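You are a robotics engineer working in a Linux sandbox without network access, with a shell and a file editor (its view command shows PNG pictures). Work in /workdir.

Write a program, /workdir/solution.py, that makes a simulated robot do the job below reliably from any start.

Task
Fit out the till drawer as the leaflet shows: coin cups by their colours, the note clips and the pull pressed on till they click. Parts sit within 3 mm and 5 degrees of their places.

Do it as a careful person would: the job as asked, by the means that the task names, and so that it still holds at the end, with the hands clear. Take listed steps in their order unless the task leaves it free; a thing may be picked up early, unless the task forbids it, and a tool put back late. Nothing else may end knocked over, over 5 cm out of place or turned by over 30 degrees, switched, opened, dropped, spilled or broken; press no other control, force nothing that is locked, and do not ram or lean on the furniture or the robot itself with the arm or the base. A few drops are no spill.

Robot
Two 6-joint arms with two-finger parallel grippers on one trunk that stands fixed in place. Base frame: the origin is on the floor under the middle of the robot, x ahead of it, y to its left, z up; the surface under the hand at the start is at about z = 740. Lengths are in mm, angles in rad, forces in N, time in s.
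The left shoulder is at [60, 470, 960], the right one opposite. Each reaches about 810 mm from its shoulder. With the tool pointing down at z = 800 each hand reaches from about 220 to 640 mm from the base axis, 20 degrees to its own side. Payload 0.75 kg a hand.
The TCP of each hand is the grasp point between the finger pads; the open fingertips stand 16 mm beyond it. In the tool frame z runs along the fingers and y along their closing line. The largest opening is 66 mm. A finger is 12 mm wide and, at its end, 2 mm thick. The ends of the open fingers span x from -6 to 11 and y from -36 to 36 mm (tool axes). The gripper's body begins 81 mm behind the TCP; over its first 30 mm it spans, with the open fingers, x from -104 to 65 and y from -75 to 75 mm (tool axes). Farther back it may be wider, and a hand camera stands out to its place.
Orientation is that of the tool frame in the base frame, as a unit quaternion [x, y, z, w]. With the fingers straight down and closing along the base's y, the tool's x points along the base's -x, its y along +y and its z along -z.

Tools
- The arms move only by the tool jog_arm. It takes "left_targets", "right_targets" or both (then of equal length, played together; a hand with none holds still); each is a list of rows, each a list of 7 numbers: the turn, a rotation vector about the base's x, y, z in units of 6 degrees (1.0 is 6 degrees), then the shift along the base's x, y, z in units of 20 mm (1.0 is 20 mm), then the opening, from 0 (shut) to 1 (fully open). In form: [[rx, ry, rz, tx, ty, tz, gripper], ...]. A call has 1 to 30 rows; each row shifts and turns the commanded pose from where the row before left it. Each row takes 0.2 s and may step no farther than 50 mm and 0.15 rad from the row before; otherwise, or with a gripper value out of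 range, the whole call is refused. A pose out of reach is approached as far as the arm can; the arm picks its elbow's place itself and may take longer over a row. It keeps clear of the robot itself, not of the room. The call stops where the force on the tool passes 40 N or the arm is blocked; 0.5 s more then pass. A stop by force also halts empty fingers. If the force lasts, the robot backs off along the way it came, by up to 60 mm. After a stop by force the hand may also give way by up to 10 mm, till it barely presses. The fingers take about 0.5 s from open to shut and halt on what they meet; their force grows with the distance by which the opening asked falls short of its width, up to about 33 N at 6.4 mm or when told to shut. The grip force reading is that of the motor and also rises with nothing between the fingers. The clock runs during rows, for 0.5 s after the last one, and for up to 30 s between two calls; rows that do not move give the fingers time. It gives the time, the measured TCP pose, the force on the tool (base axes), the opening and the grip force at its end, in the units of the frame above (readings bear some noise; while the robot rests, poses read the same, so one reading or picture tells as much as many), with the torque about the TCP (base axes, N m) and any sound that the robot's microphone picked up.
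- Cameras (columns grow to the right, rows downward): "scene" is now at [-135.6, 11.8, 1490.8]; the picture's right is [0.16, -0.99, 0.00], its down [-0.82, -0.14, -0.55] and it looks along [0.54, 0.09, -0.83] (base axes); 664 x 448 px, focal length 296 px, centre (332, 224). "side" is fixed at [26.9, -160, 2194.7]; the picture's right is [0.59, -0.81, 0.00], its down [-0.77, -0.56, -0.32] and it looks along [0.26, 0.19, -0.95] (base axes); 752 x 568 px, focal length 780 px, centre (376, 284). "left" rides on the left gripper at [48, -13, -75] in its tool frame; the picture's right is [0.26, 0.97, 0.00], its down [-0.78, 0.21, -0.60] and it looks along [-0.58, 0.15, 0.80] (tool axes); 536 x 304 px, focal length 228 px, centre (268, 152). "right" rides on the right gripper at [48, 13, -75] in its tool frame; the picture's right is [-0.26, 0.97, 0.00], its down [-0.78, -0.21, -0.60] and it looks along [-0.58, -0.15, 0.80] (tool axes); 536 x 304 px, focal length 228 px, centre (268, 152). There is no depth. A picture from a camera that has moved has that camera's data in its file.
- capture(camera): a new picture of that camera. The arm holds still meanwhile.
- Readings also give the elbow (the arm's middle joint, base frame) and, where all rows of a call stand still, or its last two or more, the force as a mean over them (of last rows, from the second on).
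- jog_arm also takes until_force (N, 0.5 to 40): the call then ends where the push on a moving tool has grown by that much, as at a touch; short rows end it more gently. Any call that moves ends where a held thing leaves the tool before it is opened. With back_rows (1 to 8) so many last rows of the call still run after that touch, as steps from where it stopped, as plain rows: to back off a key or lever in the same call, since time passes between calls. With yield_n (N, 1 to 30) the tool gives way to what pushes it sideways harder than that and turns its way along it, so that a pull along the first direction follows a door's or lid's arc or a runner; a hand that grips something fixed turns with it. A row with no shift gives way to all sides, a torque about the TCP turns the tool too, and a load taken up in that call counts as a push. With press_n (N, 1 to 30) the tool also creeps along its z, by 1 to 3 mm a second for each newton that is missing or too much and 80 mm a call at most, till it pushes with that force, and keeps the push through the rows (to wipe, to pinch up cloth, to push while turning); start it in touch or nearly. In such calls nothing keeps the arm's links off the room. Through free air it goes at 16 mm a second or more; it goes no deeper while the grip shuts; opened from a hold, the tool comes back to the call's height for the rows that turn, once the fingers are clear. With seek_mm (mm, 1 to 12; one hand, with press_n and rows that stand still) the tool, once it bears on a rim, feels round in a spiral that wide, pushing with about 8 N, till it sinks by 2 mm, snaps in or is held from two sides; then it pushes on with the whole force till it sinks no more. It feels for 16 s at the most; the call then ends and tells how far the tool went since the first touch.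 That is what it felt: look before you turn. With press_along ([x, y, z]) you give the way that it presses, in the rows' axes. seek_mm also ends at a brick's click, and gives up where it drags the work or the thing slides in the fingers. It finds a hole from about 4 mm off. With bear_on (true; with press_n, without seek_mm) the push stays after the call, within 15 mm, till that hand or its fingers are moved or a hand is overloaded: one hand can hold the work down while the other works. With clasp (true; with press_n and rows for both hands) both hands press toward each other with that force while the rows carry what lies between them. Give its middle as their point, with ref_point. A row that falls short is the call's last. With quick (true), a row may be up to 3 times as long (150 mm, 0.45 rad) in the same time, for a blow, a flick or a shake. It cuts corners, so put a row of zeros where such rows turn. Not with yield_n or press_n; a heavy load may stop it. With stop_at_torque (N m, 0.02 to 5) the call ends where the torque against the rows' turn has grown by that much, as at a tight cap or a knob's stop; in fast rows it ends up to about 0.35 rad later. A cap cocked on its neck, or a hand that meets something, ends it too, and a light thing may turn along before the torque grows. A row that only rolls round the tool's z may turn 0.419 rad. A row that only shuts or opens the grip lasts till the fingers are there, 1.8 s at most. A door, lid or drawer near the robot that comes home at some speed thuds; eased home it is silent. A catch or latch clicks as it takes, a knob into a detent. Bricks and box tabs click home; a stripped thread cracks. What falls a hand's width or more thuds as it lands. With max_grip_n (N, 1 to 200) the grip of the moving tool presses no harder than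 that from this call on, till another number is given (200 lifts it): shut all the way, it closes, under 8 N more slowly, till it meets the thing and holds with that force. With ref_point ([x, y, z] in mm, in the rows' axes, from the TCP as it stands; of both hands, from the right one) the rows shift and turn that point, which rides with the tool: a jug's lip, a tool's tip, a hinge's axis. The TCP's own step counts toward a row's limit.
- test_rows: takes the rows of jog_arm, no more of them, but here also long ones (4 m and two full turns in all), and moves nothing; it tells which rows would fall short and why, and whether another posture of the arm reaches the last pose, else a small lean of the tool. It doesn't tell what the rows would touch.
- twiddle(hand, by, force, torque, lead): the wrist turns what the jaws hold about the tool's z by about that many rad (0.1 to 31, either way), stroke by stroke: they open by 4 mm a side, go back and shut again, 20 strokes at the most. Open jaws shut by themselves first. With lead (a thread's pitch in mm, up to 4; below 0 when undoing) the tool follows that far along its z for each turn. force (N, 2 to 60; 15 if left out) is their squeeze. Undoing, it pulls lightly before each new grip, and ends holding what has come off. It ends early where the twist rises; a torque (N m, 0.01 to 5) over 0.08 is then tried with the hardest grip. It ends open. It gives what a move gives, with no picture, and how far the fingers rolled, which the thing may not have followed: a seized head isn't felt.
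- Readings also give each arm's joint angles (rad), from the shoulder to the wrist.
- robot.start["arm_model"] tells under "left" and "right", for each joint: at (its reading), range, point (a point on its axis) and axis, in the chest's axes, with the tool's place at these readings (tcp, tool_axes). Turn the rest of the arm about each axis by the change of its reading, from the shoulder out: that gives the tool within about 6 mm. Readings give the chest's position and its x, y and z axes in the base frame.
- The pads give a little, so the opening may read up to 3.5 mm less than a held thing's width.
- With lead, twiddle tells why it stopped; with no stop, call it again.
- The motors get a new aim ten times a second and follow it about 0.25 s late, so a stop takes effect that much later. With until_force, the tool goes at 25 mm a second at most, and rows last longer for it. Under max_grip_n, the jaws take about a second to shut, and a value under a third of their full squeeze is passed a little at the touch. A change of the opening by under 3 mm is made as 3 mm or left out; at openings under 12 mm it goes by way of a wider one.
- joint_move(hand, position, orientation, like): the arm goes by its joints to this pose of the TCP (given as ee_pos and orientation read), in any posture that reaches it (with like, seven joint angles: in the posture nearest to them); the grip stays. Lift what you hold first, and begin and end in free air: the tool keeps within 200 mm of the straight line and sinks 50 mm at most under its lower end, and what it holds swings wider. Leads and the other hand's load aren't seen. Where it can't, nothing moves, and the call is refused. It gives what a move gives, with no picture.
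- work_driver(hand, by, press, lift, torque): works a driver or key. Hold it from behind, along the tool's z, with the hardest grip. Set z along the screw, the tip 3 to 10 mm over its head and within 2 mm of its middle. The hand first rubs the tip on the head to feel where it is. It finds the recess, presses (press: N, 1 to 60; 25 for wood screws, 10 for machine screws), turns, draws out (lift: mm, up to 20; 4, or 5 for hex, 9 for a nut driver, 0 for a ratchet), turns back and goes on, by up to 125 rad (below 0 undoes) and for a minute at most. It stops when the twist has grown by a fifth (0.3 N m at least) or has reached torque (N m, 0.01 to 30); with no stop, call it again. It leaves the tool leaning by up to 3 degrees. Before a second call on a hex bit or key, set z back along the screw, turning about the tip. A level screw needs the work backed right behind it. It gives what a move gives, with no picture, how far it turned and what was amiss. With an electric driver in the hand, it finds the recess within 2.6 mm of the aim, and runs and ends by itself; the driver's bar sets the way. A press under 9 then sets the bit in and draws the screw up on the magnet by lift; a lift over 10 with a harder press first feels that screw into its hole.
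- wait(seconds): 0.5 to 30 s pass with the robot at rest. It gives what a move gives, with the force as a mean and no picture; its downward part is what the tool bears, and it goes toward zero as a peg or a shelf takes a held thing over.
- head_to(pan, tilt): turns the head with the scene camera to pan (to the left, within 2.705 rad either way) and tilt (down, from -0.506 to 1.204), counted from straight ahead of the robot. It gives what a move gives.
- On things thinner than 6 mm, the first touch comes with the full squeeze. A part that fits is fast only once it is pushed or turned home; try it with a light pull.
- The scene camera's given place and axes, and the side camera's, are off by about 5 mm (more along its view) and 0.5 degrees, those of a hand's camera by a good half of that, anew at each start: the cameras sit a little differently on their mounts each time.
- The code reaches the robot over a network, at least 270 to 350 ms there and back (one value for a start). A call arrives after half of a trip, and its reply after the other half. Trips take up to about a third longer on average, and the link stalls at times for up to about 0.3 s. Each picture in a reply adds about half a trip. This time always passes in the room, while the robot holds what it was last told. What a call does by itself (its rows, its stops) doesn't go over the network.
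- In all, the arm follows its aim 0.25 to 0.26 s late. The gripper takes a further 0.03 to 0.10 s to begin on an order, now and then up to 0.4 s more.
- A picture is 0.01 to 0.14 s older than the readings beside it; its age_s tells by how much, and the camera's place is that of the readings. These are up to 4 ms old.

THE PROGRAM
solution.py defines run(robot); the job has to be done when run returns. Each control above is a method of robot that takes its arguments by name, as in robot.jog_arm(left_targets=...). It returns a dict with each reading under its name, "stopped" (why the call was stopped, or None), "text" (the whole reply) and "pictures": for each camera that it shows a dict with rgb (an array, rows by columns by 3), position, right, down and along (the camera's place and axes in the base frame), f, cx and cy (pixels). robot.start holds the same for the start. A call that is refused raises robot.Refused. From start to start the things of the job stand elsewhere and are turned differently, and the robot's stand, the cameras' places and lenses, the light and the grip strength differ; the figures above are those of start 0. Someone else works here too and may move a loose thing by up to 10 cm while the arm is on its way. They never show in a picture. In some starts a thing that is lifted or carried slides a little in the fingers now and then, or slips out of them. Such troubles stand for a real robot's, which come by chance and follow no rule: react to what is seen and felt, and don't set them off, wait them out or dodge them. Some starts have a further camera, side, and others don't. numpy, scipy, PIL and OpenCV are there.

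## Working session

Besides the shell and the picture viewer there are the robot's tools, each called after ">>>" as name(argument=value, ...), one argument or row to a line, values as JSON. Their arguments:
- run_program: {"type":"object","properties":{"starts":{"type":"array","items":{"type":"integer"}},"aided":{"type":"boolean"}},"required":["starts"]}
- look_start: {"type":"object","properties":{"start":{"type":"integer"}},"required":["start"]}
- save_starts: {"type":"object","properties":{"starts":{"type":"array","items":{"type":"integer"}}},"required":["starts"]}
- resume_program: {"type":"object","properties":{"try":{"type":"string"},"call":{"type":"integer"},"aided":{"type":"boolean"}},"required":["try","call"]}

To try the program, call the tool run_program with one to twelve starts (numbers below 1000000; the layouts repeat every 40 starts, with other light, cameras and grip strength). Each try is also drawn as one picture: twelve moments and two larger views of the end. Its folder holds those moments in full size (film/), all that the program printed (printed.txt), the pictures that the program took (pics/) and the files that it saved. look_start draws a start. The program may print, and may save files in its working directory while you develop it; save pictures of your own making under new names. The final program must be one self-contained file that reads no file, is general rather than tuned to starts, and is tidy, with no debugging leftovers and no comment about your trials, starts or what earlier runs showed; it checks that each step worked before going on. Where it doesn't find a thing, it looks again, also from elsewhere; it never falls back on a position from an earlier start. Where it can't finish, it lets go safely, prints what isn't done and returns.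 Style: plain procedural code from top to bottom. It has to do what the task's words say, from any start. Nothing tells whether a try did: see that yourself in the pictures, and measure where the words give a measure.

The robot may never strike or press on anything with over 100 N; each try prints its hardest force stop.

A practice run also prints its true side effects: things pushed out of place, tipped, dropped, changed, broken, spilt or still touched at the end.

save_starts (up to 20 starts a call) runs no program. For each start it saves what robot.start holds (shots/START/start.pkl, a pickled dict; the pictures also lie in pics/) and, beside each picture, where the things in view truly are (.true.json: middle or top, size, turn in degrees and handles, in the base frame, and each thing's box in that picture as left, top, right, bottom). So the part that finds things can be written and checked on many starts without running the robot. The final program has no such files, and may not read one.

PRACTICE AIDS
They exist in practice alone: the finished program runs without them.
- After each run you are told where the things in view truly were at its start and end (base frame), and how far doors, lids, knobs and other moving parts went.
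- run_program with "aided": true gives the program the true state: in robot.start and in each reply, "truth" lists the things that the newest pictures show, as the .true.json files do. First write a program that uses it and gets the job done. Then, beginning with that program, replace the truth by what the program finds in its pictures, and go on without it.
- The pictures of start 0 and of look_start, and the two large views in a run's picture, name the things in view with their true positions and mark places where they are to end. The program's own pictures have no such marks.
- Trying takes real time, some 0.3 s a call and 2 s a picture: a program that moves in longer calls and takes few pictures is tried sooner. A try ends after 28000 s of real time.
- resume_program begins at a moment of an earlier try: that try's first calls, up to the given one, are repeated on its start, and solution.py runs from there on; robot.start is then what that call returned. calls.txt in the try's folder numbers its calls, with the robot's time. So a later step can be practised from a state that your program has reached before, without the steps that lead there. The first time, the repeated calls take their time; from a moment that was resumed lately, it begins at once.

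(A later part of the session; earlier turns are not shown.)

View /workdir/v/m.png

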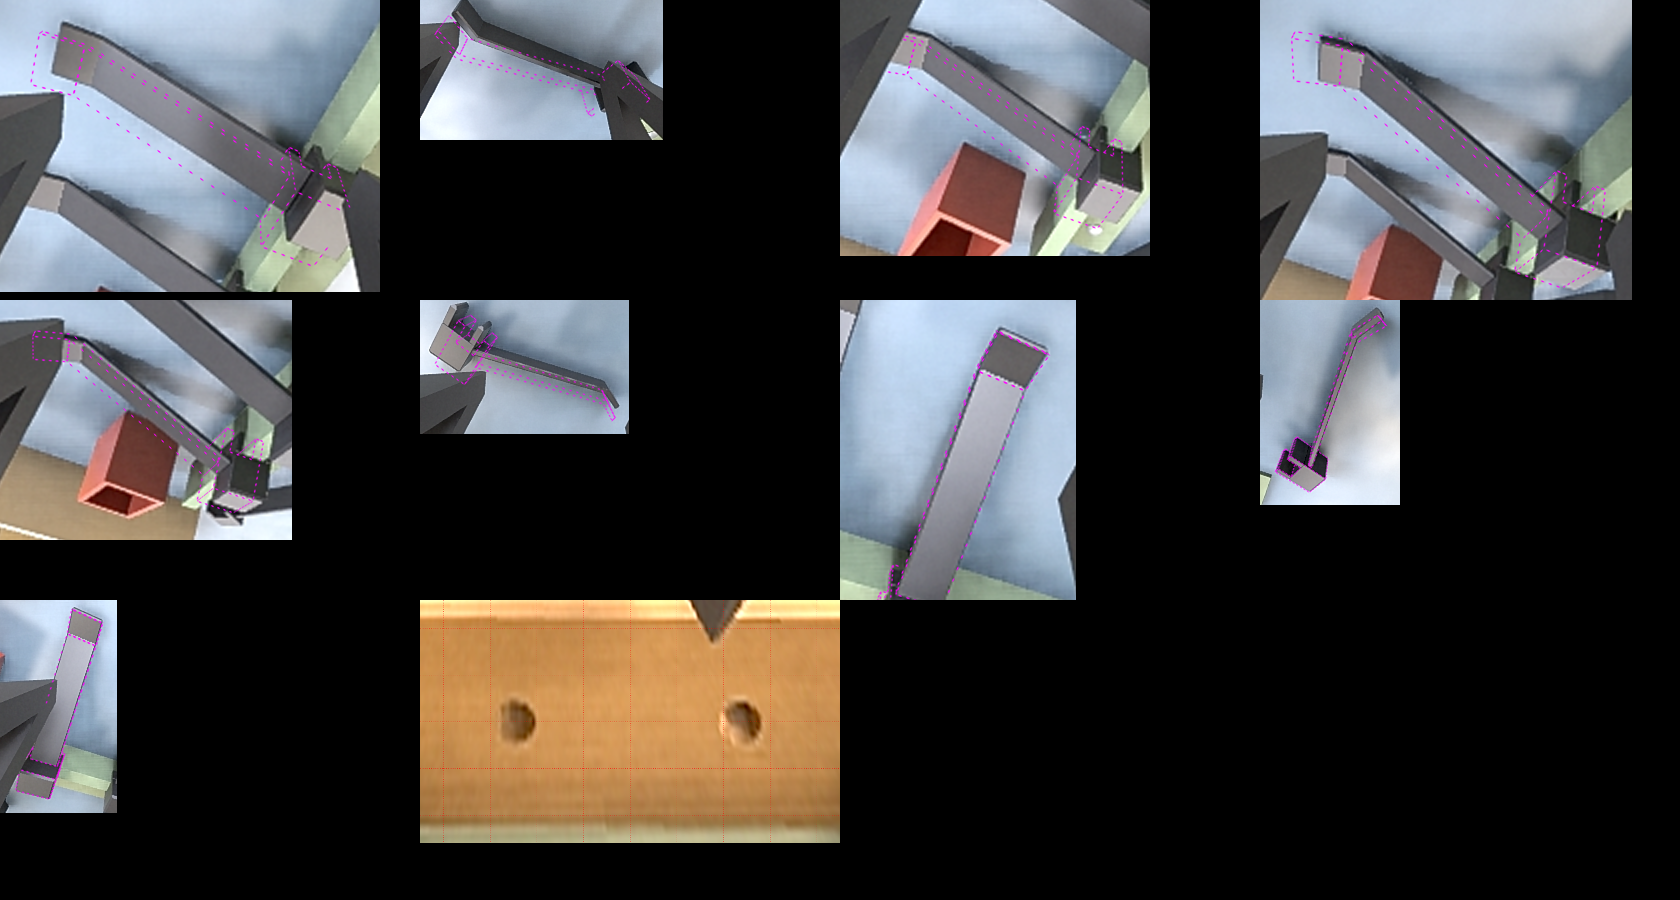

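```bash
cd /workdir; wc src/*; cat src/01_head.py src/02_geom.py src/03_solid.py src/04_shapes.py
```

```text
   19   135   786 src/01_head.py
   86   464  3193 src/02_geom.py
   94   654  4811 src/03_solid.py
   57   505  3153 src/04_shapes.py
  102   543  4375 src/05_state.py
  127   944  7393 src/06_edges.py
   31   186  1441 src/07_look.py
  121   786  6467 src/08_find.py
  637  4217 31619 total
"""Fits out the till drawer: long dividers, short dividers, front, coin cups, note clips, pull.

Every thing is a set of convex pieces. Its edges are fitted to the pictures, and one Kalman filter
keeps the places of all things together with the errors of the joints and of the cameras' mounts.
Each part is taken, passed from hand to hand where one hand cannot do it all, seated, and checked.
Lengths are in mm and angles in rad; a frame is a 4 x 4 matrix; a twist is (shift, rotation vector).
"""
from types import SimpleNamespace as Record

import cv2
import numpy as np
from scipy.spatial import ConvexHull
from scipy.spatial.transform import Rotation

cv2.setNumThreads(1)
X, Y, Z = 0, 1, 2
DEG = np.pi / 180
rng = np.random.default_rng(1)
inv, norm = np.linalg.inv, np.linalg.norm
# ---------------------------------------------------------------- frames and arm kinematics

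LINKS = [((0, 0, 0), Z), ((0, 0, 0), Y), ((59.55, 0, 300), Y), ((0, 0, 300), Z), ((0, 0, 0), Y), ((0, 0, 0), Z)]
WRIST_TO_TCP = 199.7
JOINT_LOW = np.array([-3.0, -1.75, 0.45, -2.95, -1.75, -2.95])
JOINT_HIGH = np.array([3.0, 1.2, 3.0, 2.95, 2.12, 2.95])


def shift(x=0., y=0., z=0.):
    M = np.eye(4)
    M[:3, 3] = x, y, z
    return M


def spin(axis, angle):
    """The turn about a coordinate axis; an array of angles gives a stack of frames."""
    M = np.zeros(np.shape(angle) + (4, 4)) + np.eye(4)
    i, j = (axis + 1) % 3, (axis + 2) % 3
    M[..., i, i] = M[..., j, j] = np.cos(angle)
    M[..., j, i] = np.sin(angle)
    M[..., i, j] = -np.sin(angle)
    return M


def frame_of(twist):
    M = shift(*twist[:3])
    M[:3, :3] = Rotation.from_rotvec(twist[3:]).as_matrix()
    return M


def twist_of(M):
    return np.r_[M[:3, 3], Rotation.from_matrix(M[:3, :3]).as_rotvec()]


def gap(A, B):
    """The shift and the turn that lead from frame A to frame B, in the base's axes."""
    return np.r_[B[:3, 3] - A[:3, 3], Rotation.from_matrix(B[:3, :3] @ A[:3, :3].T).as_rotvec()]


def adjoint(M):
    R = M[:3, :3]
    return np.block([[R, np.cross(M[:3, 3], R.T).T], [np.zeros((3, 3)), R]])


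def apply(M, points):
    return points @ np.swapaxes(M[..., :3, :3], -1, -2) + (M[..., None, :3, 3] if M.ndim > 2 else M[:3, 3])


def unit(v):
    return v / (norm(v, axis=-1, keepdims=True) + 1e-12)


def shoulder(side):
    return np.array([60., 470. * side, 960.])


def joint_frames(side, q):
    """The frames after each of the six joints, and the tool's."""
    frames = [shift(*shoulder(side))]
    for (offset, axis), angle in zip(LINKS, q):
        frames.append(frames[-1] @ shift(*offset) @ spin(axis, -side * angle if axis == Z else angle))
    return frames[1:] + [frames[-1] @ shift(z=WRIST_TO_TCP)]


def forward(side, q):
    return joint_frames(side, q)[-1]


def joint_twists(side, q, about=(0, 0, 0)):
    """The 6 x 6 matrix that takes small joint motions to the tool's twist about a point."""
    frames = joint_frames(side, q)
    axes = np.array([M[:3, axis] * (-side if axis == Z else 1) for M, (_, axis) in zip(frames, LINKS)])
    return np.vstack([np.cross([M[:3, 3] - about for M in frames[:6]], axes).T, axes.T])


def backward(side, M):
    """The joint angles, elbow up, for a tool frame or a stack of them."""
    wrist = M[..., :3, 3] - WRIST_TO_TCP * M[..., :3, 2] - shoulder(side)
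    upper, fore, crank = np.hypot(59.55, 300), 300, np.arctan2(59.55, 300)
    bend = np.arccos(np.clip(((wrist ** 2).sum(-1) - upper ** 2 - fore ** 2) / (2 * upper * fore), -1, 1))
    heading = np.arctan2(wrist[..., Y], wrist[..., X])
    lift = (np.arctan2(norm(wrist[..., :2], axis=-1), wrist[..., Z]) - crank
            - np.arctan2(fore * np.sin(bend), upper + fore * np.cos(bend)))
    W = spin(Y, -lift - bend - crank) @ spin(Z, -heading) @ M
    return np.stack([-side * heading, lift, bend + crank, -side * np.arctan2(W[..., 1, 2], W[..., 0, 2]),
                     np.arccos(np.clip(W[..., 2, 2], -1, 1)), -side * np.arctan2(W[..., 2, 1], -W[..., 2, 0])], -1)
# ---------------------------------------------------------------- solids made of convex pieces

COLOURS = dict(table=(110, 135, 165), birch=(235, 205, 150), walnut=(120, 80, 55), oak=(215, 160, 95),
               green=(140, 170, 115), red=(200, 70, 55), yellow=(215, 175, 50), grey=(150, 152, 160),
               black=(60, 58, 62), brass=(190, 150, 50), white=(240, 240, 240), hole=(80, 55, 30))
MOST_CORNERS, MOST_FACES = 16, 12


def prism(outline, axis, low, high):
    return np.vstack([np.insert(np.array(outline, float), axis, v, 1) for v in (low, high)])


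def block(x0, x1, y0, y1, z0, z1):
    return prism([(x0, y0), (x1, y0), (x1, y1), (x0, y1)], Z, z0, z1)


def octagon(a, b, radius):
    return [(a + radius * np.cos(t), b + radius * np.sin(t)) for t in np.arange(22.5, 360, 45) * DEG]


def spans(low, high, gaps):
    """What is left of a stretch when gaps, each (middle, width), are cut out."""
    ends = [low] + [c + s * w / 2 for c, w in sorted(gaps) for s in (-1, 1)] + [high]
    return list(zip(ends[::2], ends[1::2]))


def faces(corners):
    planes = ConvexHull(corners).equations
    same = np.abs(planes[:, None] - planes).max(2) < 1e-5
    return planes[same.argmax(1) == np.arange(len(planes))]


def distance(planes, points):
    """How far each point is at least from the pieces; below 0 inside."""
    flat = planes.reshape(-1, 4)
    return (points @ flat[:, :3].T + flat[:, 3]).reshape(len(points), *planes.shape[:2]).max(2).min(1)


def enter(planes, start, ray):
    """How far along each ray, and by which face, it enters the piece paired with it."""
    slope = np.einsum('nfk,nk->nf', planes[..., :3], ray)
    slope[slope == 0] = 1e-12
    reach = -(np.einsum('nfk,nk->nf', planes[..., :3], start) + planes[..., 3]) / slope
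    near = np.where(slope < 0, reach, -1e12)
    far, depth = np.where(slope > 0, reach, 1e12).min(1), near.max(1)
    return np.where((depth < far) & (depth > 0), depth, np.inf), near.argmax(1)


def edge_samples(pieces, step):
    """Rows of (piece, corner, other corner, share of the way) along all edges of the pieces."""
    rows = []
    for k, corners in enumerate(pieces):
        planes = faces(corners)
        on = (np.abs(corners @ planes[:, :3].T + planes[:, 3]) < 1e-5) * 1
        for i, j in np.argwhere(np.triu(on @ on.T >= 2, 1)):
            length = norm(corners[i] - corners[j])
            count = int(np.ceil(length / step / (1 + length / 100))) if length > 1 else 0
            rows += [(k, i, j, (n + .5) / count) for n in range(count)]
    return rows


def openness(planes, corners, plane):
    """The share of the light that reaches a face past the pieces close to it."""
    corners = corners[np.abs(corners @ plane[:3] + plane[3]) < 1e-5]
    spots = rng.dirichlet(np.full(len(corners), .6), 60) @ corners + .05 * plane[:3]
    spots = spots[distance(planes, spots) > 0]
    if len(spots) == 0:
        return 1.
    spots, rays, n = np.resize(spots, (60, 3)), unit(unit(rng.normal(size=(60, 3))) + plane[:3]), len(planes)
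    depth = enter(np.tile(planes, (60, 1, 1)), np.repeat(spots, n, 0), np.repeat(rays, n, 0))[0]
    return np.mean(depth.reshape(60, n).min(1) > 15)


def solid(pieces, colour, step=2.5, holes=()):
    """A shape: its pieces, points on its real edges, and the shade of its faces. Holes are drawn as dark patches."""
    colours = [colour] * len(pieces) + ['hole'] * len(holes)
    pieces = [*pieces, *holes]
    corners = np.array([np.resize(c, (MOST_CORNERS, 3)) for c in pieces])
    planes = np.array([np.resize(faces(c), (MOST_FACES, 4)) for c in pieces])
    rows = edge_samples(pieces, step)
    a, b = (np.array([pieces[row[0]][row[n]] for row in rows]) for n in (1, 2))
    points, tangents = a + (b - a) * np.array([row[3:] for row in rows]), unit(b - a)
    u = unit(np.cross(tangents, [.3, .5, .81]))
    ring = np.array([np.cos(t) * u + np.sin(t) * np.cross(tangents, u) for t in np.arange(.7, 360, 10) * DEG])
    inside = np.array([distance(planes, points + .05 * way) < 0 for way in ring])
    real = (np.abs(inside.sum(0) - 18) > 1) & (inside.sum(0) < 35)
    light = [np.resize([openness(planes, c, face) for face in faces(c)], MOST_FACES) for c in pieces]
    middles = np.array([pieces[row[0]].mean(0) for row in rows])
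    inner = points + rng.uniform(.15, .8, (len(rows), 1)) * (middles - points)
    low, high = corners.min((0, 1)), corners.max((0, 1))
    return Record(corners=corners, planes=planes, points=points[real], tangents=tangents[real], colour=colour,
                  outward=-unit((ring * inside[..., None]).sum(0))[real], inner=inner[real], low=low, high=high,
                  middle=(low + high) / 2, radius=norm(high - low) / 2,
                  tint=(.35 + .65 * np.array(light))[..., None] * np.array([COLOURS[c] for c in colours])[:, None])
# ---------------------------------------------------------------- the shapes of the things and of the robot

FLOOR = 8.
FRONT_SLOT, LONG_SLOTS, SHORT_SLOTS, NOTCHES = -105., (-81., -25.), (-72., 0., 72.), (-108., -36., 36., 108.)


def box_shape():
    """Origin under the middle, x along the long dividers, y toward the back wall."""
    def post(a, b, low, high, ease_a, ease_b):
        return [(a, low), (b, low), *([(b, high - 1.8), (b - 1.3, high)] if ease_b else [(b, high)]),
                *([(a + 1.3, high), (a, high - 1.8)] if ease_a else [(a, high)])]
    pieces = [block(-152, 152, -116, 116, 0, 7.7)]
    for s in (-1, 1):
        pieces.append(block(s * 146.4, s * 152, -116, 116, 7.7, 54))
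        for n, (a, b) in enumerate(spans(-116, 116, [(FRONT_SLOT, 12.5)] + [(y, 6.4) for y in LONG_SLOTS])):
            pieces.append(prism(post(a, b, 7.7, 54, n > 0, n < 3), X, s * 141, s * 146.4))
    notches, slots = [(x, 21.2) for x in NOTCHES], [(x, 6.4) for x in SHORT_SLOTS]
    pieces.append(block(-141, 141, 111.5, 116, 7.7, 36))
    pieces += [block(a, b, 111.5, 116, 36, 42) for a, b in spans(-141, 141, notches)]
    pieces += [block(a, b, 106, 111.5, 7.7, 36) for a, b in spans(-141, 141, slots)]
    pieces += [prism(post(a, b, 36, 42, n in (2, 4, 6), n in (1, 3, 5)), Y, 106, 111.5)
               for n, (a, b) in enumerate(spans(-141, 141, notches + slots))]
    return solid(pieces, 'birch', 3)


def divider_shape(length, notches, side, colour):
    """Origin in the middle; the notches are in the upper (side 1) or the lower half (-1)."""
    teeth = [block(a, b, -3, 3, 0, 13 * side) for a, b in spans(-length / 2, length / 2, [(x, 6.6) for x in notches])]
    return solid([block(-length / 2, length / 2, -3, 3, -13 * side, 0)] + teeth, colour)


def front_shape():
    """Origin in the middle; the holes face -y."""
    return solid([block(-145, 145, -6, 6, -23, 23)], 'oak', holes=[prism(octagon(x, 0, 3.4), Y, -6.1, -5) for x in (-24, 24)])


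def cup_shape(colour):
    """Origin in the middle."""
    return solid([block(-16, 16, -24.5, 24.5, -20, -17)] + [block(13 * s, 16 * s, -24.5, 24.5, -17, 20) for s in (-1, 1)]
                 + [block(-13, 13, 21.5 * s, 24.5 * s, -17, 20) for s in (-1, 1)], colour)


def taper(*sections):
    return np.array([(x, y, z) for z, x0, x1, y0, y1 in sections for x in (x0, x1) for y in (y0, y1)], float)


def finger_shape(side):
    """In the tool frame, with the hand shut. Only the straight wedge's edges are fit to be looked for."""
    root = prism([(-22.4, -39.7), (18.8, -39.7), (26.5, -47), (29, -52), (27, -58), (19, -63), (-19, -63), (-25, -55)], Y, 5.6, 23)
    pieces = [taper((16, -2.3, 7.6, 0, 1), (-39.7, -22.4, 18.8, 5.6, 25.2)), root, block(-19, 19, 7, 25, -81, -63)]
    return solid([piece * [1, side, 1] for piece in pieces], 'black')


def hand_shape(side):
    return solid([block(-24, 24, -75, 75, -112, -81), block(-30, 30, -32, 32, -215, -112),
                  block(24, 65, -15 * side - 12, -15 * side + 12, -95, -73),
                  prism([(-24, -100), (-66, -100), (-92, -88), (-106, -118), (-70, -140), (-24, -140)], Y, -23, 23)], 'black', 8)
```

```bash
cd /workdir; cat src/05_state.py src/06_edges.py src/07_look.py src/08_find.py
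```

```text
# ---------------------------------------------------------------- what is known, and how well

world = Record(nodes=[], cov=np.zeros((0, 0)))


def spread_of(mm, degrees):
    return np.diag(np.r_[np.broadcast_to(mm, 3), np.broadcast_to(degrees, 3) * DEG] ** 2)


def add_node(name, parent, M, spread, shape=None, **more):
    """Something with six unknowns in the filter. Its frame M is counted from its parent's and is None till found."""
    n = len(world.cov)
    node = Record(name=name, parent=parent, M=M, shape=shape, slot=slice(n, n + 6), side=0, misses=0, **more)
    world.nodes.append(node)
    world.cov = np.pad(world.cov, (0, 6))
    doubt(node, spread)
    return node


def doubt(node, spread):
    world.cov[node.slot] = world.cov[:, node.slot] = 0
    world.cov[node.slot, node.slot] = spread


def pose(node):
    return np.eye(4) if node is None else pose(node.parent) @ node.M


def put(thing, parent, M, spread, axes=None):
    """Takes the thing to be at frame M and to go with the parent; the spread is in the given axes, else the base's."""
    thing.parent, thing.M, thing.misses = parent, inv(pose(parent)) @ M, 0
    turn = np.kron(np.eye(2), M[:3, :3].T @ (np.eye(3) if axes is None else axes[:3, :3]))
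    doubt(thing, turn @ spread @ turn.T)


def sway(node):
    """How the node's frame moves, as a twist in the base frame, with each of the filter's unknowns."""
    J = np.zeros((6, len(world.cov)))
    while node is not None:
        if node.side:
            J[:, node.slot] = J[:, node.play.slot] = joint_twists(node.side, node.q)
        else:
            J[:, node.slot] = adjoint(pose(node))
        node = node.parent
    return J


def relation(thing, viewer):
    """How the thing's frame, seen from the viewer, moves with the unknowns; and the spread that this gives."""
    J = adjoint(inv(pose(thing))) @ (sway(thing) - sway(viewer))
    return J, J @ world.cov @ J.T + spread_of(.02, .01)


def learn(thing, viewer, fit):
    """Takes a fit of the thing in the viewer's picture into the filter."""
    J, spread = relation(thing, viewer)
    gain = world.cov @ J.T @ inv(np.eye(6) + fit.info @ (spread + spread_of(.08, .04)))
    change = gain @ fit.pull
    world.cov = world.cov - gain @ fit.info @ J @ world.cov
    world.cov = (world.cov + world.cov.T) / 2
    for node in world.nodes:
        if node.side:
            node.offset = node.offset + change[node.slot]
            node.slack = node.slack + change[node.play.slot]
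            node.M = forward(node.side, node.q + node.offset + node.slack)
        elif node.M is not None:
            node.M = node.M @ frame_of(change[node.slot])


def camera_frame(shot):
    M = shift(*shot['position'])
    M[:3, :3] = Rotation.from_matrix(np.array([shot['right'], shot['down'], shot['along']]).T).as_matrix()
    return M


def read_joints(reply, name, side):
    q = np.delete(np.array(reply[name + '_joint angles'], float), 2)
    return q + np.linalg.pinv(joint_twists(side, q, forward(side, q)[:3, 3])[:3]) @ (reply[name + '_ee_pos'] - forward(side, q)[:3, 3])


def add_arm(name, side, start):
    q = read_joints(start, name, side)
    arm = add_node(name, None, forward(side, q), spread_of(np.array([1, .7, .7]) * DEG, (2.2, 2.2, 2.8)), hand_shape(side),
                   q=q, aim=q, offset=np.zeros(6), slack=np.zeros(6), width=66., grip=1., held=None)
    arm.side, arm.play = side, add_node(name + ' play', None, None, spread_of(0, 0))
    arm.camera = add_node(name, arm, inv(arm.M) @ camera_frame(start['pictures'][name]), spread_of((2.5, 2.5, 5), .3))
    arm.fingers = [add_node(name + ' finger', arm, shift(y=33 * s), spread_of(.15, .15), finger_shape(s)) for s in (-1, 1)]
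    return arm


def take_readings(reply):
    """Brings the arms' frames up to date. A joint that has moved has a new share of its play."""
    for arm in world.arms:
        q, arm.width = read_joints(reply, arm.name, arm.side), reply[arm.name + '_width']
        travel = np.abs(q - arm.q)
        if travel.max() > .004:
            arm.slack = np.zeros(6)
            doubt(arm.play, spread_of(.03 * DEG, .09))
            world.cov[arm.slot, arm.slot] += min(travel.max(), 1) * spread_of(.01 * DEG, .03)
        arm.q, arm.M = q, forward(arm.side, q + arm.offset + arm.slack)
        for finger, s in zip(arm.fingers, (-1, 1)):
            finger.M[Y, 3] = s * arm.width / 2
# ---------------------------------------------------------------- fitting a shape's edges to a picture

MIX = np.array([[.3, .5, .2], [1, -1, 0], [0, 1, -1]], 'f4')


def picture(shot):
    rgb = np.asarray(shot['rgb'], 'f4')[..., :3]
    light = rgb + np.float32(.1 * np.percentile(rgb[::4, ::4], 90))
    return Record(rgb=rgb, light=light, tone=np.log(light) @ MIX.T, f=shot['f'], size=np.array(rgb.shape[1::-1]),
                  centre=np.array([shot['cx'], shot['cy']]) - .5, blurred={}, maps={})


def project(pic, points):
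    return points[..., :2] / np.maximum(points[..., 2:], 1) * pic.f + pic.centre


def rays_through(pic, pixels):
    return np.c_[(pixels - pic.centre) / pic.f, np.ones(len(pixels))]


def sample(image, pixels):
    where = pixels.reshape(len(pixels), -1, 2).astype('f4')
    values = cv2.remap(image, where, None, cv2.INTER_LINEAR, borderMode=cv2.BORDER_REPLICATE)
    return values.reshape(pixels.shape[:-1] + image.shape[2:])


def stage(pic, bodies, up):
    """The pieces of the bodies, each (shape, frame in the camera), made ready for tracing rays."""
    normals = np.vstack([shape.planes[..., :3] @ M[:3, :3].T for shape, M in bodies])
    offsets = np.vstack([shape.planes[..., 3] - shape.planes[..., :3] @ (M[:3, 3] @ M[:3, :3]) for shape, M in bodies])
    corners = np.vstack([apply(M, shape.corners) for shape, M in bodies])
    pixels, ahead = project(pic, corners), corners[..., Z].max(1) > 1
    tint = np.vstack([shape.tint for shape, _ in bodies]) * (.72 + .28 * normals @ up)[..., None]
    return Record(planes=np.dstack([normals, offsets])[ahead], tint=tint[ahead], pixels=pixels[ahead],
                  low=pixels[ahead].min(1), high=pixels[ahead].max(1))


def trace(pic, scene, pixels):
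    """The depth and the tone that the model shows at the pixels."""
    u, v = pixels[:, :1], pixels[:, 1:]
    ray, piece = np.nonzero((u > scene.low[:, 0]) & (u < scene.high[:, 0]) & (v > scene.low[:, 1]) & (v < scene.high[:, 1]))
    reach, face = enter(scene.planes[piece], np.zeros((len(ray), 3)), rays_through(pic, pixels)[ray])
    order = np.argsort(-reach)[np.isinf(reach).sum():]
    depth, tint = np.full(len(pixels), np.inf), np.tile(np.array(COLOURS['table'], float), (len(pixels), 1))
    depth[ray[order]], tint[ray[order]] = reach[order], scene.tint[piece[order], face[order]]
    return depth, np.log(tint + 20) @ MIX.T


def visible_edges(pic, shape, M, others, up, spacing=2.):
    """The shape's edge points that show: pixel, normal, expected step of tone, and change with the shape's twist."""
    points = apply(M, shape.points)
    pixels = project(pic, points)
    along = project(pic, points + shape.tangents @ M[:3, :3].T) - pixels
    stretch = norm(along, axis=1)
    keep = (points[:, Z] > 20) & (pixels > 3).all(1) & (pixels < pic.size - 4).all(1) & (stretch * points[:, Z] > .25 * pic.f)
    index = np.flatnonzero(keep & (np.arange(len(keep)) * .618 % 1 < 2.5 * stretch / spacing))
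    scene = stage(pic, [(shape, M)] + others, up)
    index = index[trace(pic, scene, pixels[index])[0] > points[index, Z] - .3]
    normal = unit(along[index])[:, ::-1] * [-1, 1]
    (depth_a, tone_a), (depth_b, tone_b) = (trace(pic, scene, pixels[index] + s * normal) for s in (.9, -.9))
    keep = (norm(tone_a - tone_b, axis=1) > .08) & (np.minimum(depth_a, depth_b) > .85 * points[index, Z])
    index, normal = index[keep], normal[keep]
    P = points[index]
    by_shift = np.c_[normal, -(normal * P[:, :2]).sum(1) / P[:, Z]] * pic.f / P[:, 2:] @ M[:3, :3]
    return Record(index=index, pixels=pixels[index], normal=normal, step=(tone_a - tone_b)[keep],
                  slope=np.c_[by_shift, np.cross(shape.points[index], by_shift)])


def edge_peaks(pic, edges, reach):
    """Where, across each edge, the picture has a step like the expected one, and how strong it is."""
    offsets = np.arange(-reach - 1.5, reach + 1.6, .5)
    line = edges.pixels[:, None] + offsets[:, None] * edges.normal[:, None]
    profile = sum(sample(pic.light, line + a * edges.normal[:, None, ::-1] * [1, -1]) for a in (-1, 0, 1))
    profile = (profile / profile.mean(1, keepdims=True)) @ MIX.T
    step = profile[:, 4:] - profile[:, :-4]
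    match = np.einsum('nkc,nc->nk', step, unit(edges.step))
    a, b, c = match[:, :-2], match[:, 1:-1], match[:, 2:]
    peak = (b > a) & (b >= c) & (b > .03) & (b > .6 * norm(step[:, 1:-1], axis=2))
    where = offsets[3:-3] + .5 * np.clip(.5 * (a - c) / np.minimum(a - 2 * b + c, -1e-9), -.5, .5)
    return where, peak * np.clip(b / (.4 * norm(edges.step, axis=1, keepdims=True)), 0, 1)


def search_twist(pic, edges, spread):
    """The twist, drawn from the given spread, that lays the edges best on the picture's."""
    pick = rng.permutation(len(edges.index))[:160]
    pixels, normal, slope, step = edges.pixels[pick], edges.normal[pick], edges.slope[pick], edges.step[pick]
    weight = (step / (step ** 2).sum(1, keepdims=True)).astype('f4')
    doubt = np.sqrt(np.mean((slope @ spread * slope).sum(1)))
    tries = np.vstack([np.zeros(6), rng.multivariate_normal(np.zeros(6), spread, int(np.clip(150 * doubt, 400, 2500)))])
    for width in np.minimum([5, 4, 3, 2, 1.5], max(1.5, round(doubt / 2))):
        if width not in pic.blurred:
            pic.blurred[width] = cv2.GaussianBlur(pic.tone, None, .6 * width)
        at = pixels + (tries @ slope.T)[..., None] * normal
        seen = sample(pic.blurred[width], at + width * normal) - sample(pic.blurred[width], at - width * normal)
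        score = np.clip(np.einsum('knc,nc->kn', seen, weight), -.3, .7).mean(1)
        best = tries[np.argsort(.002 * (tries @ inv(spread) * tries).sum(1) - score)[:20]]
        scatter = rng.multivariate_normal(np.zeros(6), .3 * np.cov(best.T) + .002 * spread, 300)
        tries = np.vstack([best, np.tile(best, (15, 1)) + scatter])
    return best[0]


def fit_edges(pic, shape, M, spread, others, up):
    """Fits a shape, expected at frame M in the camera with the given spread. None if too little of it shows."""
    twist, prior = np.zeros(6), inv(spread)
    edges = visible_edges(pic, shape, M, others, up)
    if len(edges.index) < 10:
        return None
    doubt = np.sqrt(np.mean((edges.slope @ spread * edges.slope).sum(1)))
    if doubt > 2.5:
        twist = search_twist(pic, edges, spread)
    for reach, widths in [(6, (3, 2, 2)), (4, (2, 1.5, 1, 1)), (3, (1, .7, .7))][0 if doubt > 2.5 else 1:]:
        if twist.any():
            edges = visible_edges(pic, shape, M @ frame_of(twist), others, up)
        if len(edges.index) < 10:
            return None
        where, strength = edge_peaks(pic, edges, reach)
        change = np.zeros(6)
        for width in widths:
            weights = strength * np.exp(-.5 * ((where - (edges.slope @ change)[:, None]) / width) ** 2)
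            total = weights.sum(1)
            found, trust = (weights * where).sum(1) / (total + 1e-12), total / (total + .15)
            weighted = edges.slope.T * trust / (width ** 2 * (2 + len(trust) / 60))
            info, pull = weighted @ edges.slope, weighted @ (found + edges.slope @ twist)
            change = np.linalg.solve(info + prior, pull) - twist
        twist = twist + change
    return Record(twist=twist, info=info, pull=pull, score=trust.mean(), count=len(trust), edges=edges, trust=trust,
                  surprise=twist @ prior @ twist, found=found - edges.slope @ change)
# ---------------------------------------------------------------- looking at things

def limb_bodies(side, q):
    frames = joint_frames(side, q)
    return [(world.upper_arm, frames[1]), (world.forearm, frames[2])]


def bodies_in_view(camera, but):
    """All known bodies, as (shape, frame in the camera), that may hide the given thing or stand behind it."""
    bodies = [(node.shape, pose(node)) for node in world.nodes
              if node.shape is not None and node.M is not None and node is not but and node is not camera.parent]
    for arm in world.arms:
        bodies += limb_bodies(arm.side, arm.q + arm.offset)
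    return [(shape, inv(pose(camera)) @ M) for shape, M in bodies]


def in_line_with(shape, M, bodies):
    def cone(shape, M):
        middle = apply(M, shape.middle)
        return unit(middle), np.pi if norm(middle) < shape.radius else np.arcsin(shape.radius / norm(middle))
    axis, width = cone(shape, M)
    cones = [cone(*body) for body in bodies]
    return [body for body, (a, w) in zip(bodies, cones) if np.arccos(np.clip(a @ axis, -1, 1)) < w + width + .1]


def match(pic, camera, thing):
    """Fits the thing where it is expected. None if too little of it is in the picture."""
    view = inv(pose(camera))
    M = view @ pose(thing)
    others = in_line_with(thing.shape, M, bodies_in_view(camera, thing))
    return fit_edges(pic, thing.shape, M, relation(thing, camera)[1], others, view[:3, Z])
# ---------------------------------------------------------------- finding things whose place is not known

# Brightness, red over green and green over blue, as logarithms counted from the table's.
TONES = dict(table=[(-.9, .6), (-.1, .07), (-.1, .08)], birch=[(-.6, 1.1), (.13, .34), (.19, .52)],
             oak=[(-.9, .7), (.3, .52), (.4, .9)], walnut=[(-2, .25), (.21, .65), (.18, .7)],
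             red=[(-2.6, .4), (.6, 2.2), (-.1, .8)], yellow=[(-1.8, .7), (.2, .75), (.65, 3)],
             brass=[(-1.8, 1.1), (.12, .7), (.4, 3)], grey=[(-1.7, .5), (.045, .2), (.01, .17)],
             black=[(-3, -.55), (0, .32), (-.03, .32)], green=[(-1.2, .6), (-.16, .1), (.2, .7)],
             white=[(.15, 1.2), (.03, .22), (.02, .24)])


def on_level(pic, C, pixels, height):
    """Where the rays through the pixels of a camera at frame C come down to a height."""
    rays = rays_through(pic, pixels) @ C[:3, :3].T
    return C[:3, 3] + rays * ((height - C[Z, 3]) / np.minimum(rays[:, Z], -1e-6))[:, None]


def pixel_grid(pic, step):
    return np.mgrid[:pic.size[1]:step, :pic.size[0]:step][::-1].reshape(2, -1).T


def covered(pic, bodies):
    mask = np.zeros(pic.rgb.shape[:2], 'u1')
    if bodies:
        for outline in stage(pic, bodies, np.zeros(3)).pixels:
            cv2.fillConvexPoly(mask, cv2.convexHull(np.clip(outline, -9000, 9000).round().astype('i4')), 1)
    return mask > 0


def colour_map(pic, camera, colour):
    """How well each pixel suits a colour, from 0 to 1. The table's top serves to balance the white."""
    if not pic.maps:
        tone, pixels = np.log(cv2.GaussianBlur(pic.rgb, None, .6) + 6) @ MIX.T, pixel_grid(pic, 4)
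        spots = on_level(pic, pose(camera), pixels, pose(world.bench)[Z, 3])
        free = ~covered(pic, bodies_in_view(camera, None))[pixels[:, 1], pixels[:, 0]]
        pixels = pixels[free & (np.abs(spots[:, :2] - [520, 0]) < [190, 520]).all(1)]
        if len(pixels) > 150 or not hasattr(camera, 'table_tone'):
            camera.table_tone = np.median(tone[pixels[:, 1], pixels[:, 0]] if len(pixels) else tone[0], 0)
        pic.maps['tone'] = tone - camera.table_tone
    if colour not in pic.maps:
        low, high = np.array(TONES[colour], 'f4').T
        within = np.minimum(pic.maps['tone'] - low, high - pic.maps['tone']) / np.array([.3, .05, .06], 'f4')
        pic.maps[colour] = np.clip(within.min(2) + .5, 0, 1)
    return pic.maps[colour]


def outline_table(pic, camera):
    """Keeps the lines that bound the table's top."""
    suits = cv2.morphologyEx((colour_map(pic, camera, 'table') > .5).astype('u1'), cv2.MORPH_OPEN, np.ones((3, 3)))
    _, labels, stats, _ = cv2.connectedComponentsWithStats(cv2.dilate(suits, np.ones((15, 15))))
    pixels = np.argwhere(labels * suits == 1 + stats[1:, cv2.CC_STAT_AREA].argmax())[:, ::-1]
    world.table = ConvexHull(on_level(pic, pose(camera), pixels, pose(world.bench)[Z, 3])[:, :2]).equations


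def over_table(points):
    """How far inside the table's outline each point is."""
    return -(points[..., :2] @ world.table[:, :2].T + world.table[:, 2]).max(-1)


def resting(shape, turn=np.eye(4), height=0):
    """The frame, over the table's top, of a shape that is turned so and rests at that height."""
    return shift(z=height - apply(turn, shape.corners)[..., Z].min()) @ turn @ shift(*-shape.middle * [1, 1, 0])


def standing_at(places, level):
    """Frames from rows of (x, y, yaw)."""
    M = spin(Z, places[:, 2])
    M[:, :2, 3], M[:, Z, 3] = places[:, :2], level
    return M


def suggest(pic, camera, shape, rests, hidden):
    """Frames at which the shape, resting in one of the given ways, covers a patch of its colour; the best first."""
    C, level = pose(camera), pose(world.bench)[Z, 3]
    suits = colour_map(pic, camera, shape.colour)
    pixels = np.argwhere((suits > .6) & ~hidden)[:, ::-1]
    pixels = pixels[over_table(on_level(pic, C, pixels, level + 15)) > 0]
    if len(pixels) < 12:
        return []
    slopes = np.hypot(*(norm(cv2.Sobel(pic.tone, -1, a, 1 - a), axis=2) for a in (0, 1)))
    layers = np.dstack([np.where(hidden, .3, suits), np.where(hidden, .2, np.minimum(slopes / 1.2, 1))]).astype('f4')
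    layers[[0, -1]] = layers[:, [0, -1]] = .2
    pick = rng.permutation(len(shape.points))[:70]
    points = shape.points[pick]
    probes = np.vstack([shape.inner[pick], points + (2 + 2.5 * (C[Z, 3] - level) / pic.f) * shape.outward[pick], points])

    def rate(places, ways):
        seen = sample(layers, project(pic, apply(inv(C) @ standing_at(places, level) @ rests[ways], probes)))
        inner, outer, edge = np.split(seen, 3, 1)
        return inner[..., 0].mean(1) - .7 * outer[..., 0].mean(1) + .6 * edge[..., 1].mean(1)

    count = 3000
    ways, yaws = rng.integers(len(rests), size=count), rng.uniform(-np.pi, np.pi, count)
    anchors = apply(spin(Z, yaws) @ rests[ways], points[rng.integers(len(points), size=count), None])[:, 0]
    places = np.c_[(on_level(pic, C, pixels[rng.integers(len(pixels), size=count)], level + anchors[:, Z]) - anchors)[:, :2], yaws]
    scores = rate(places, ways)
    for keep, size in [(100, .25), (70, .15), (50, .08), (40, .04), (40, .02)]:
        best = np.argsort(-scores)[:keep]
        tries = places[best, None] + rng.normal(size=(keep, 16, 3)) * size * np.array([shape.radius, shape.radius, 1.3])
        tries[:, 0], ways = places[best], ways[best]
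        rated = rate(tries.reshape(-1, 3), np.repeat(ways, 16)).reshape(keep, 16)
        places, scores = tries[np.arange(keep), rated.argmax(1)], rated.max(1)
    found = []
    for M in (standing_at(places, level) @ rests[ways])[np.argsort(-scores)]:
        if all(norm(apply(M, points) - apply(other, points), axis=1).mean() > .2 * shape.radius for other in found):
            found.append(M)
    return found[:12]


def judge(pic, camera, shape, M, spread, others):
    """Fits the shape from frame M on. Gives how sure it is that the shape is there, and the fitted frame."""
    view = inv(pose(camera))
    turn = np.kron(np.eye(2), M[:3, :3].T)
    others = in_line_with(shape, view @ M, others)
    fit = fit_edges(pic, shape, view @ M, turn @ spread @ turn.T, others, view[:3, Z])
    if fit is None:
        return 0, M
    M = M @ frame_of(fit.twist)
    inner = project(pic, apply(view @ M, shape.inner)[fit.edges.index])
    suits = sample(colour_map(pic, camera, shape.colour), inner).mean()
    return fit.score * min(1, .3 + suits) * fit.count / (fit.count + 8), M
```

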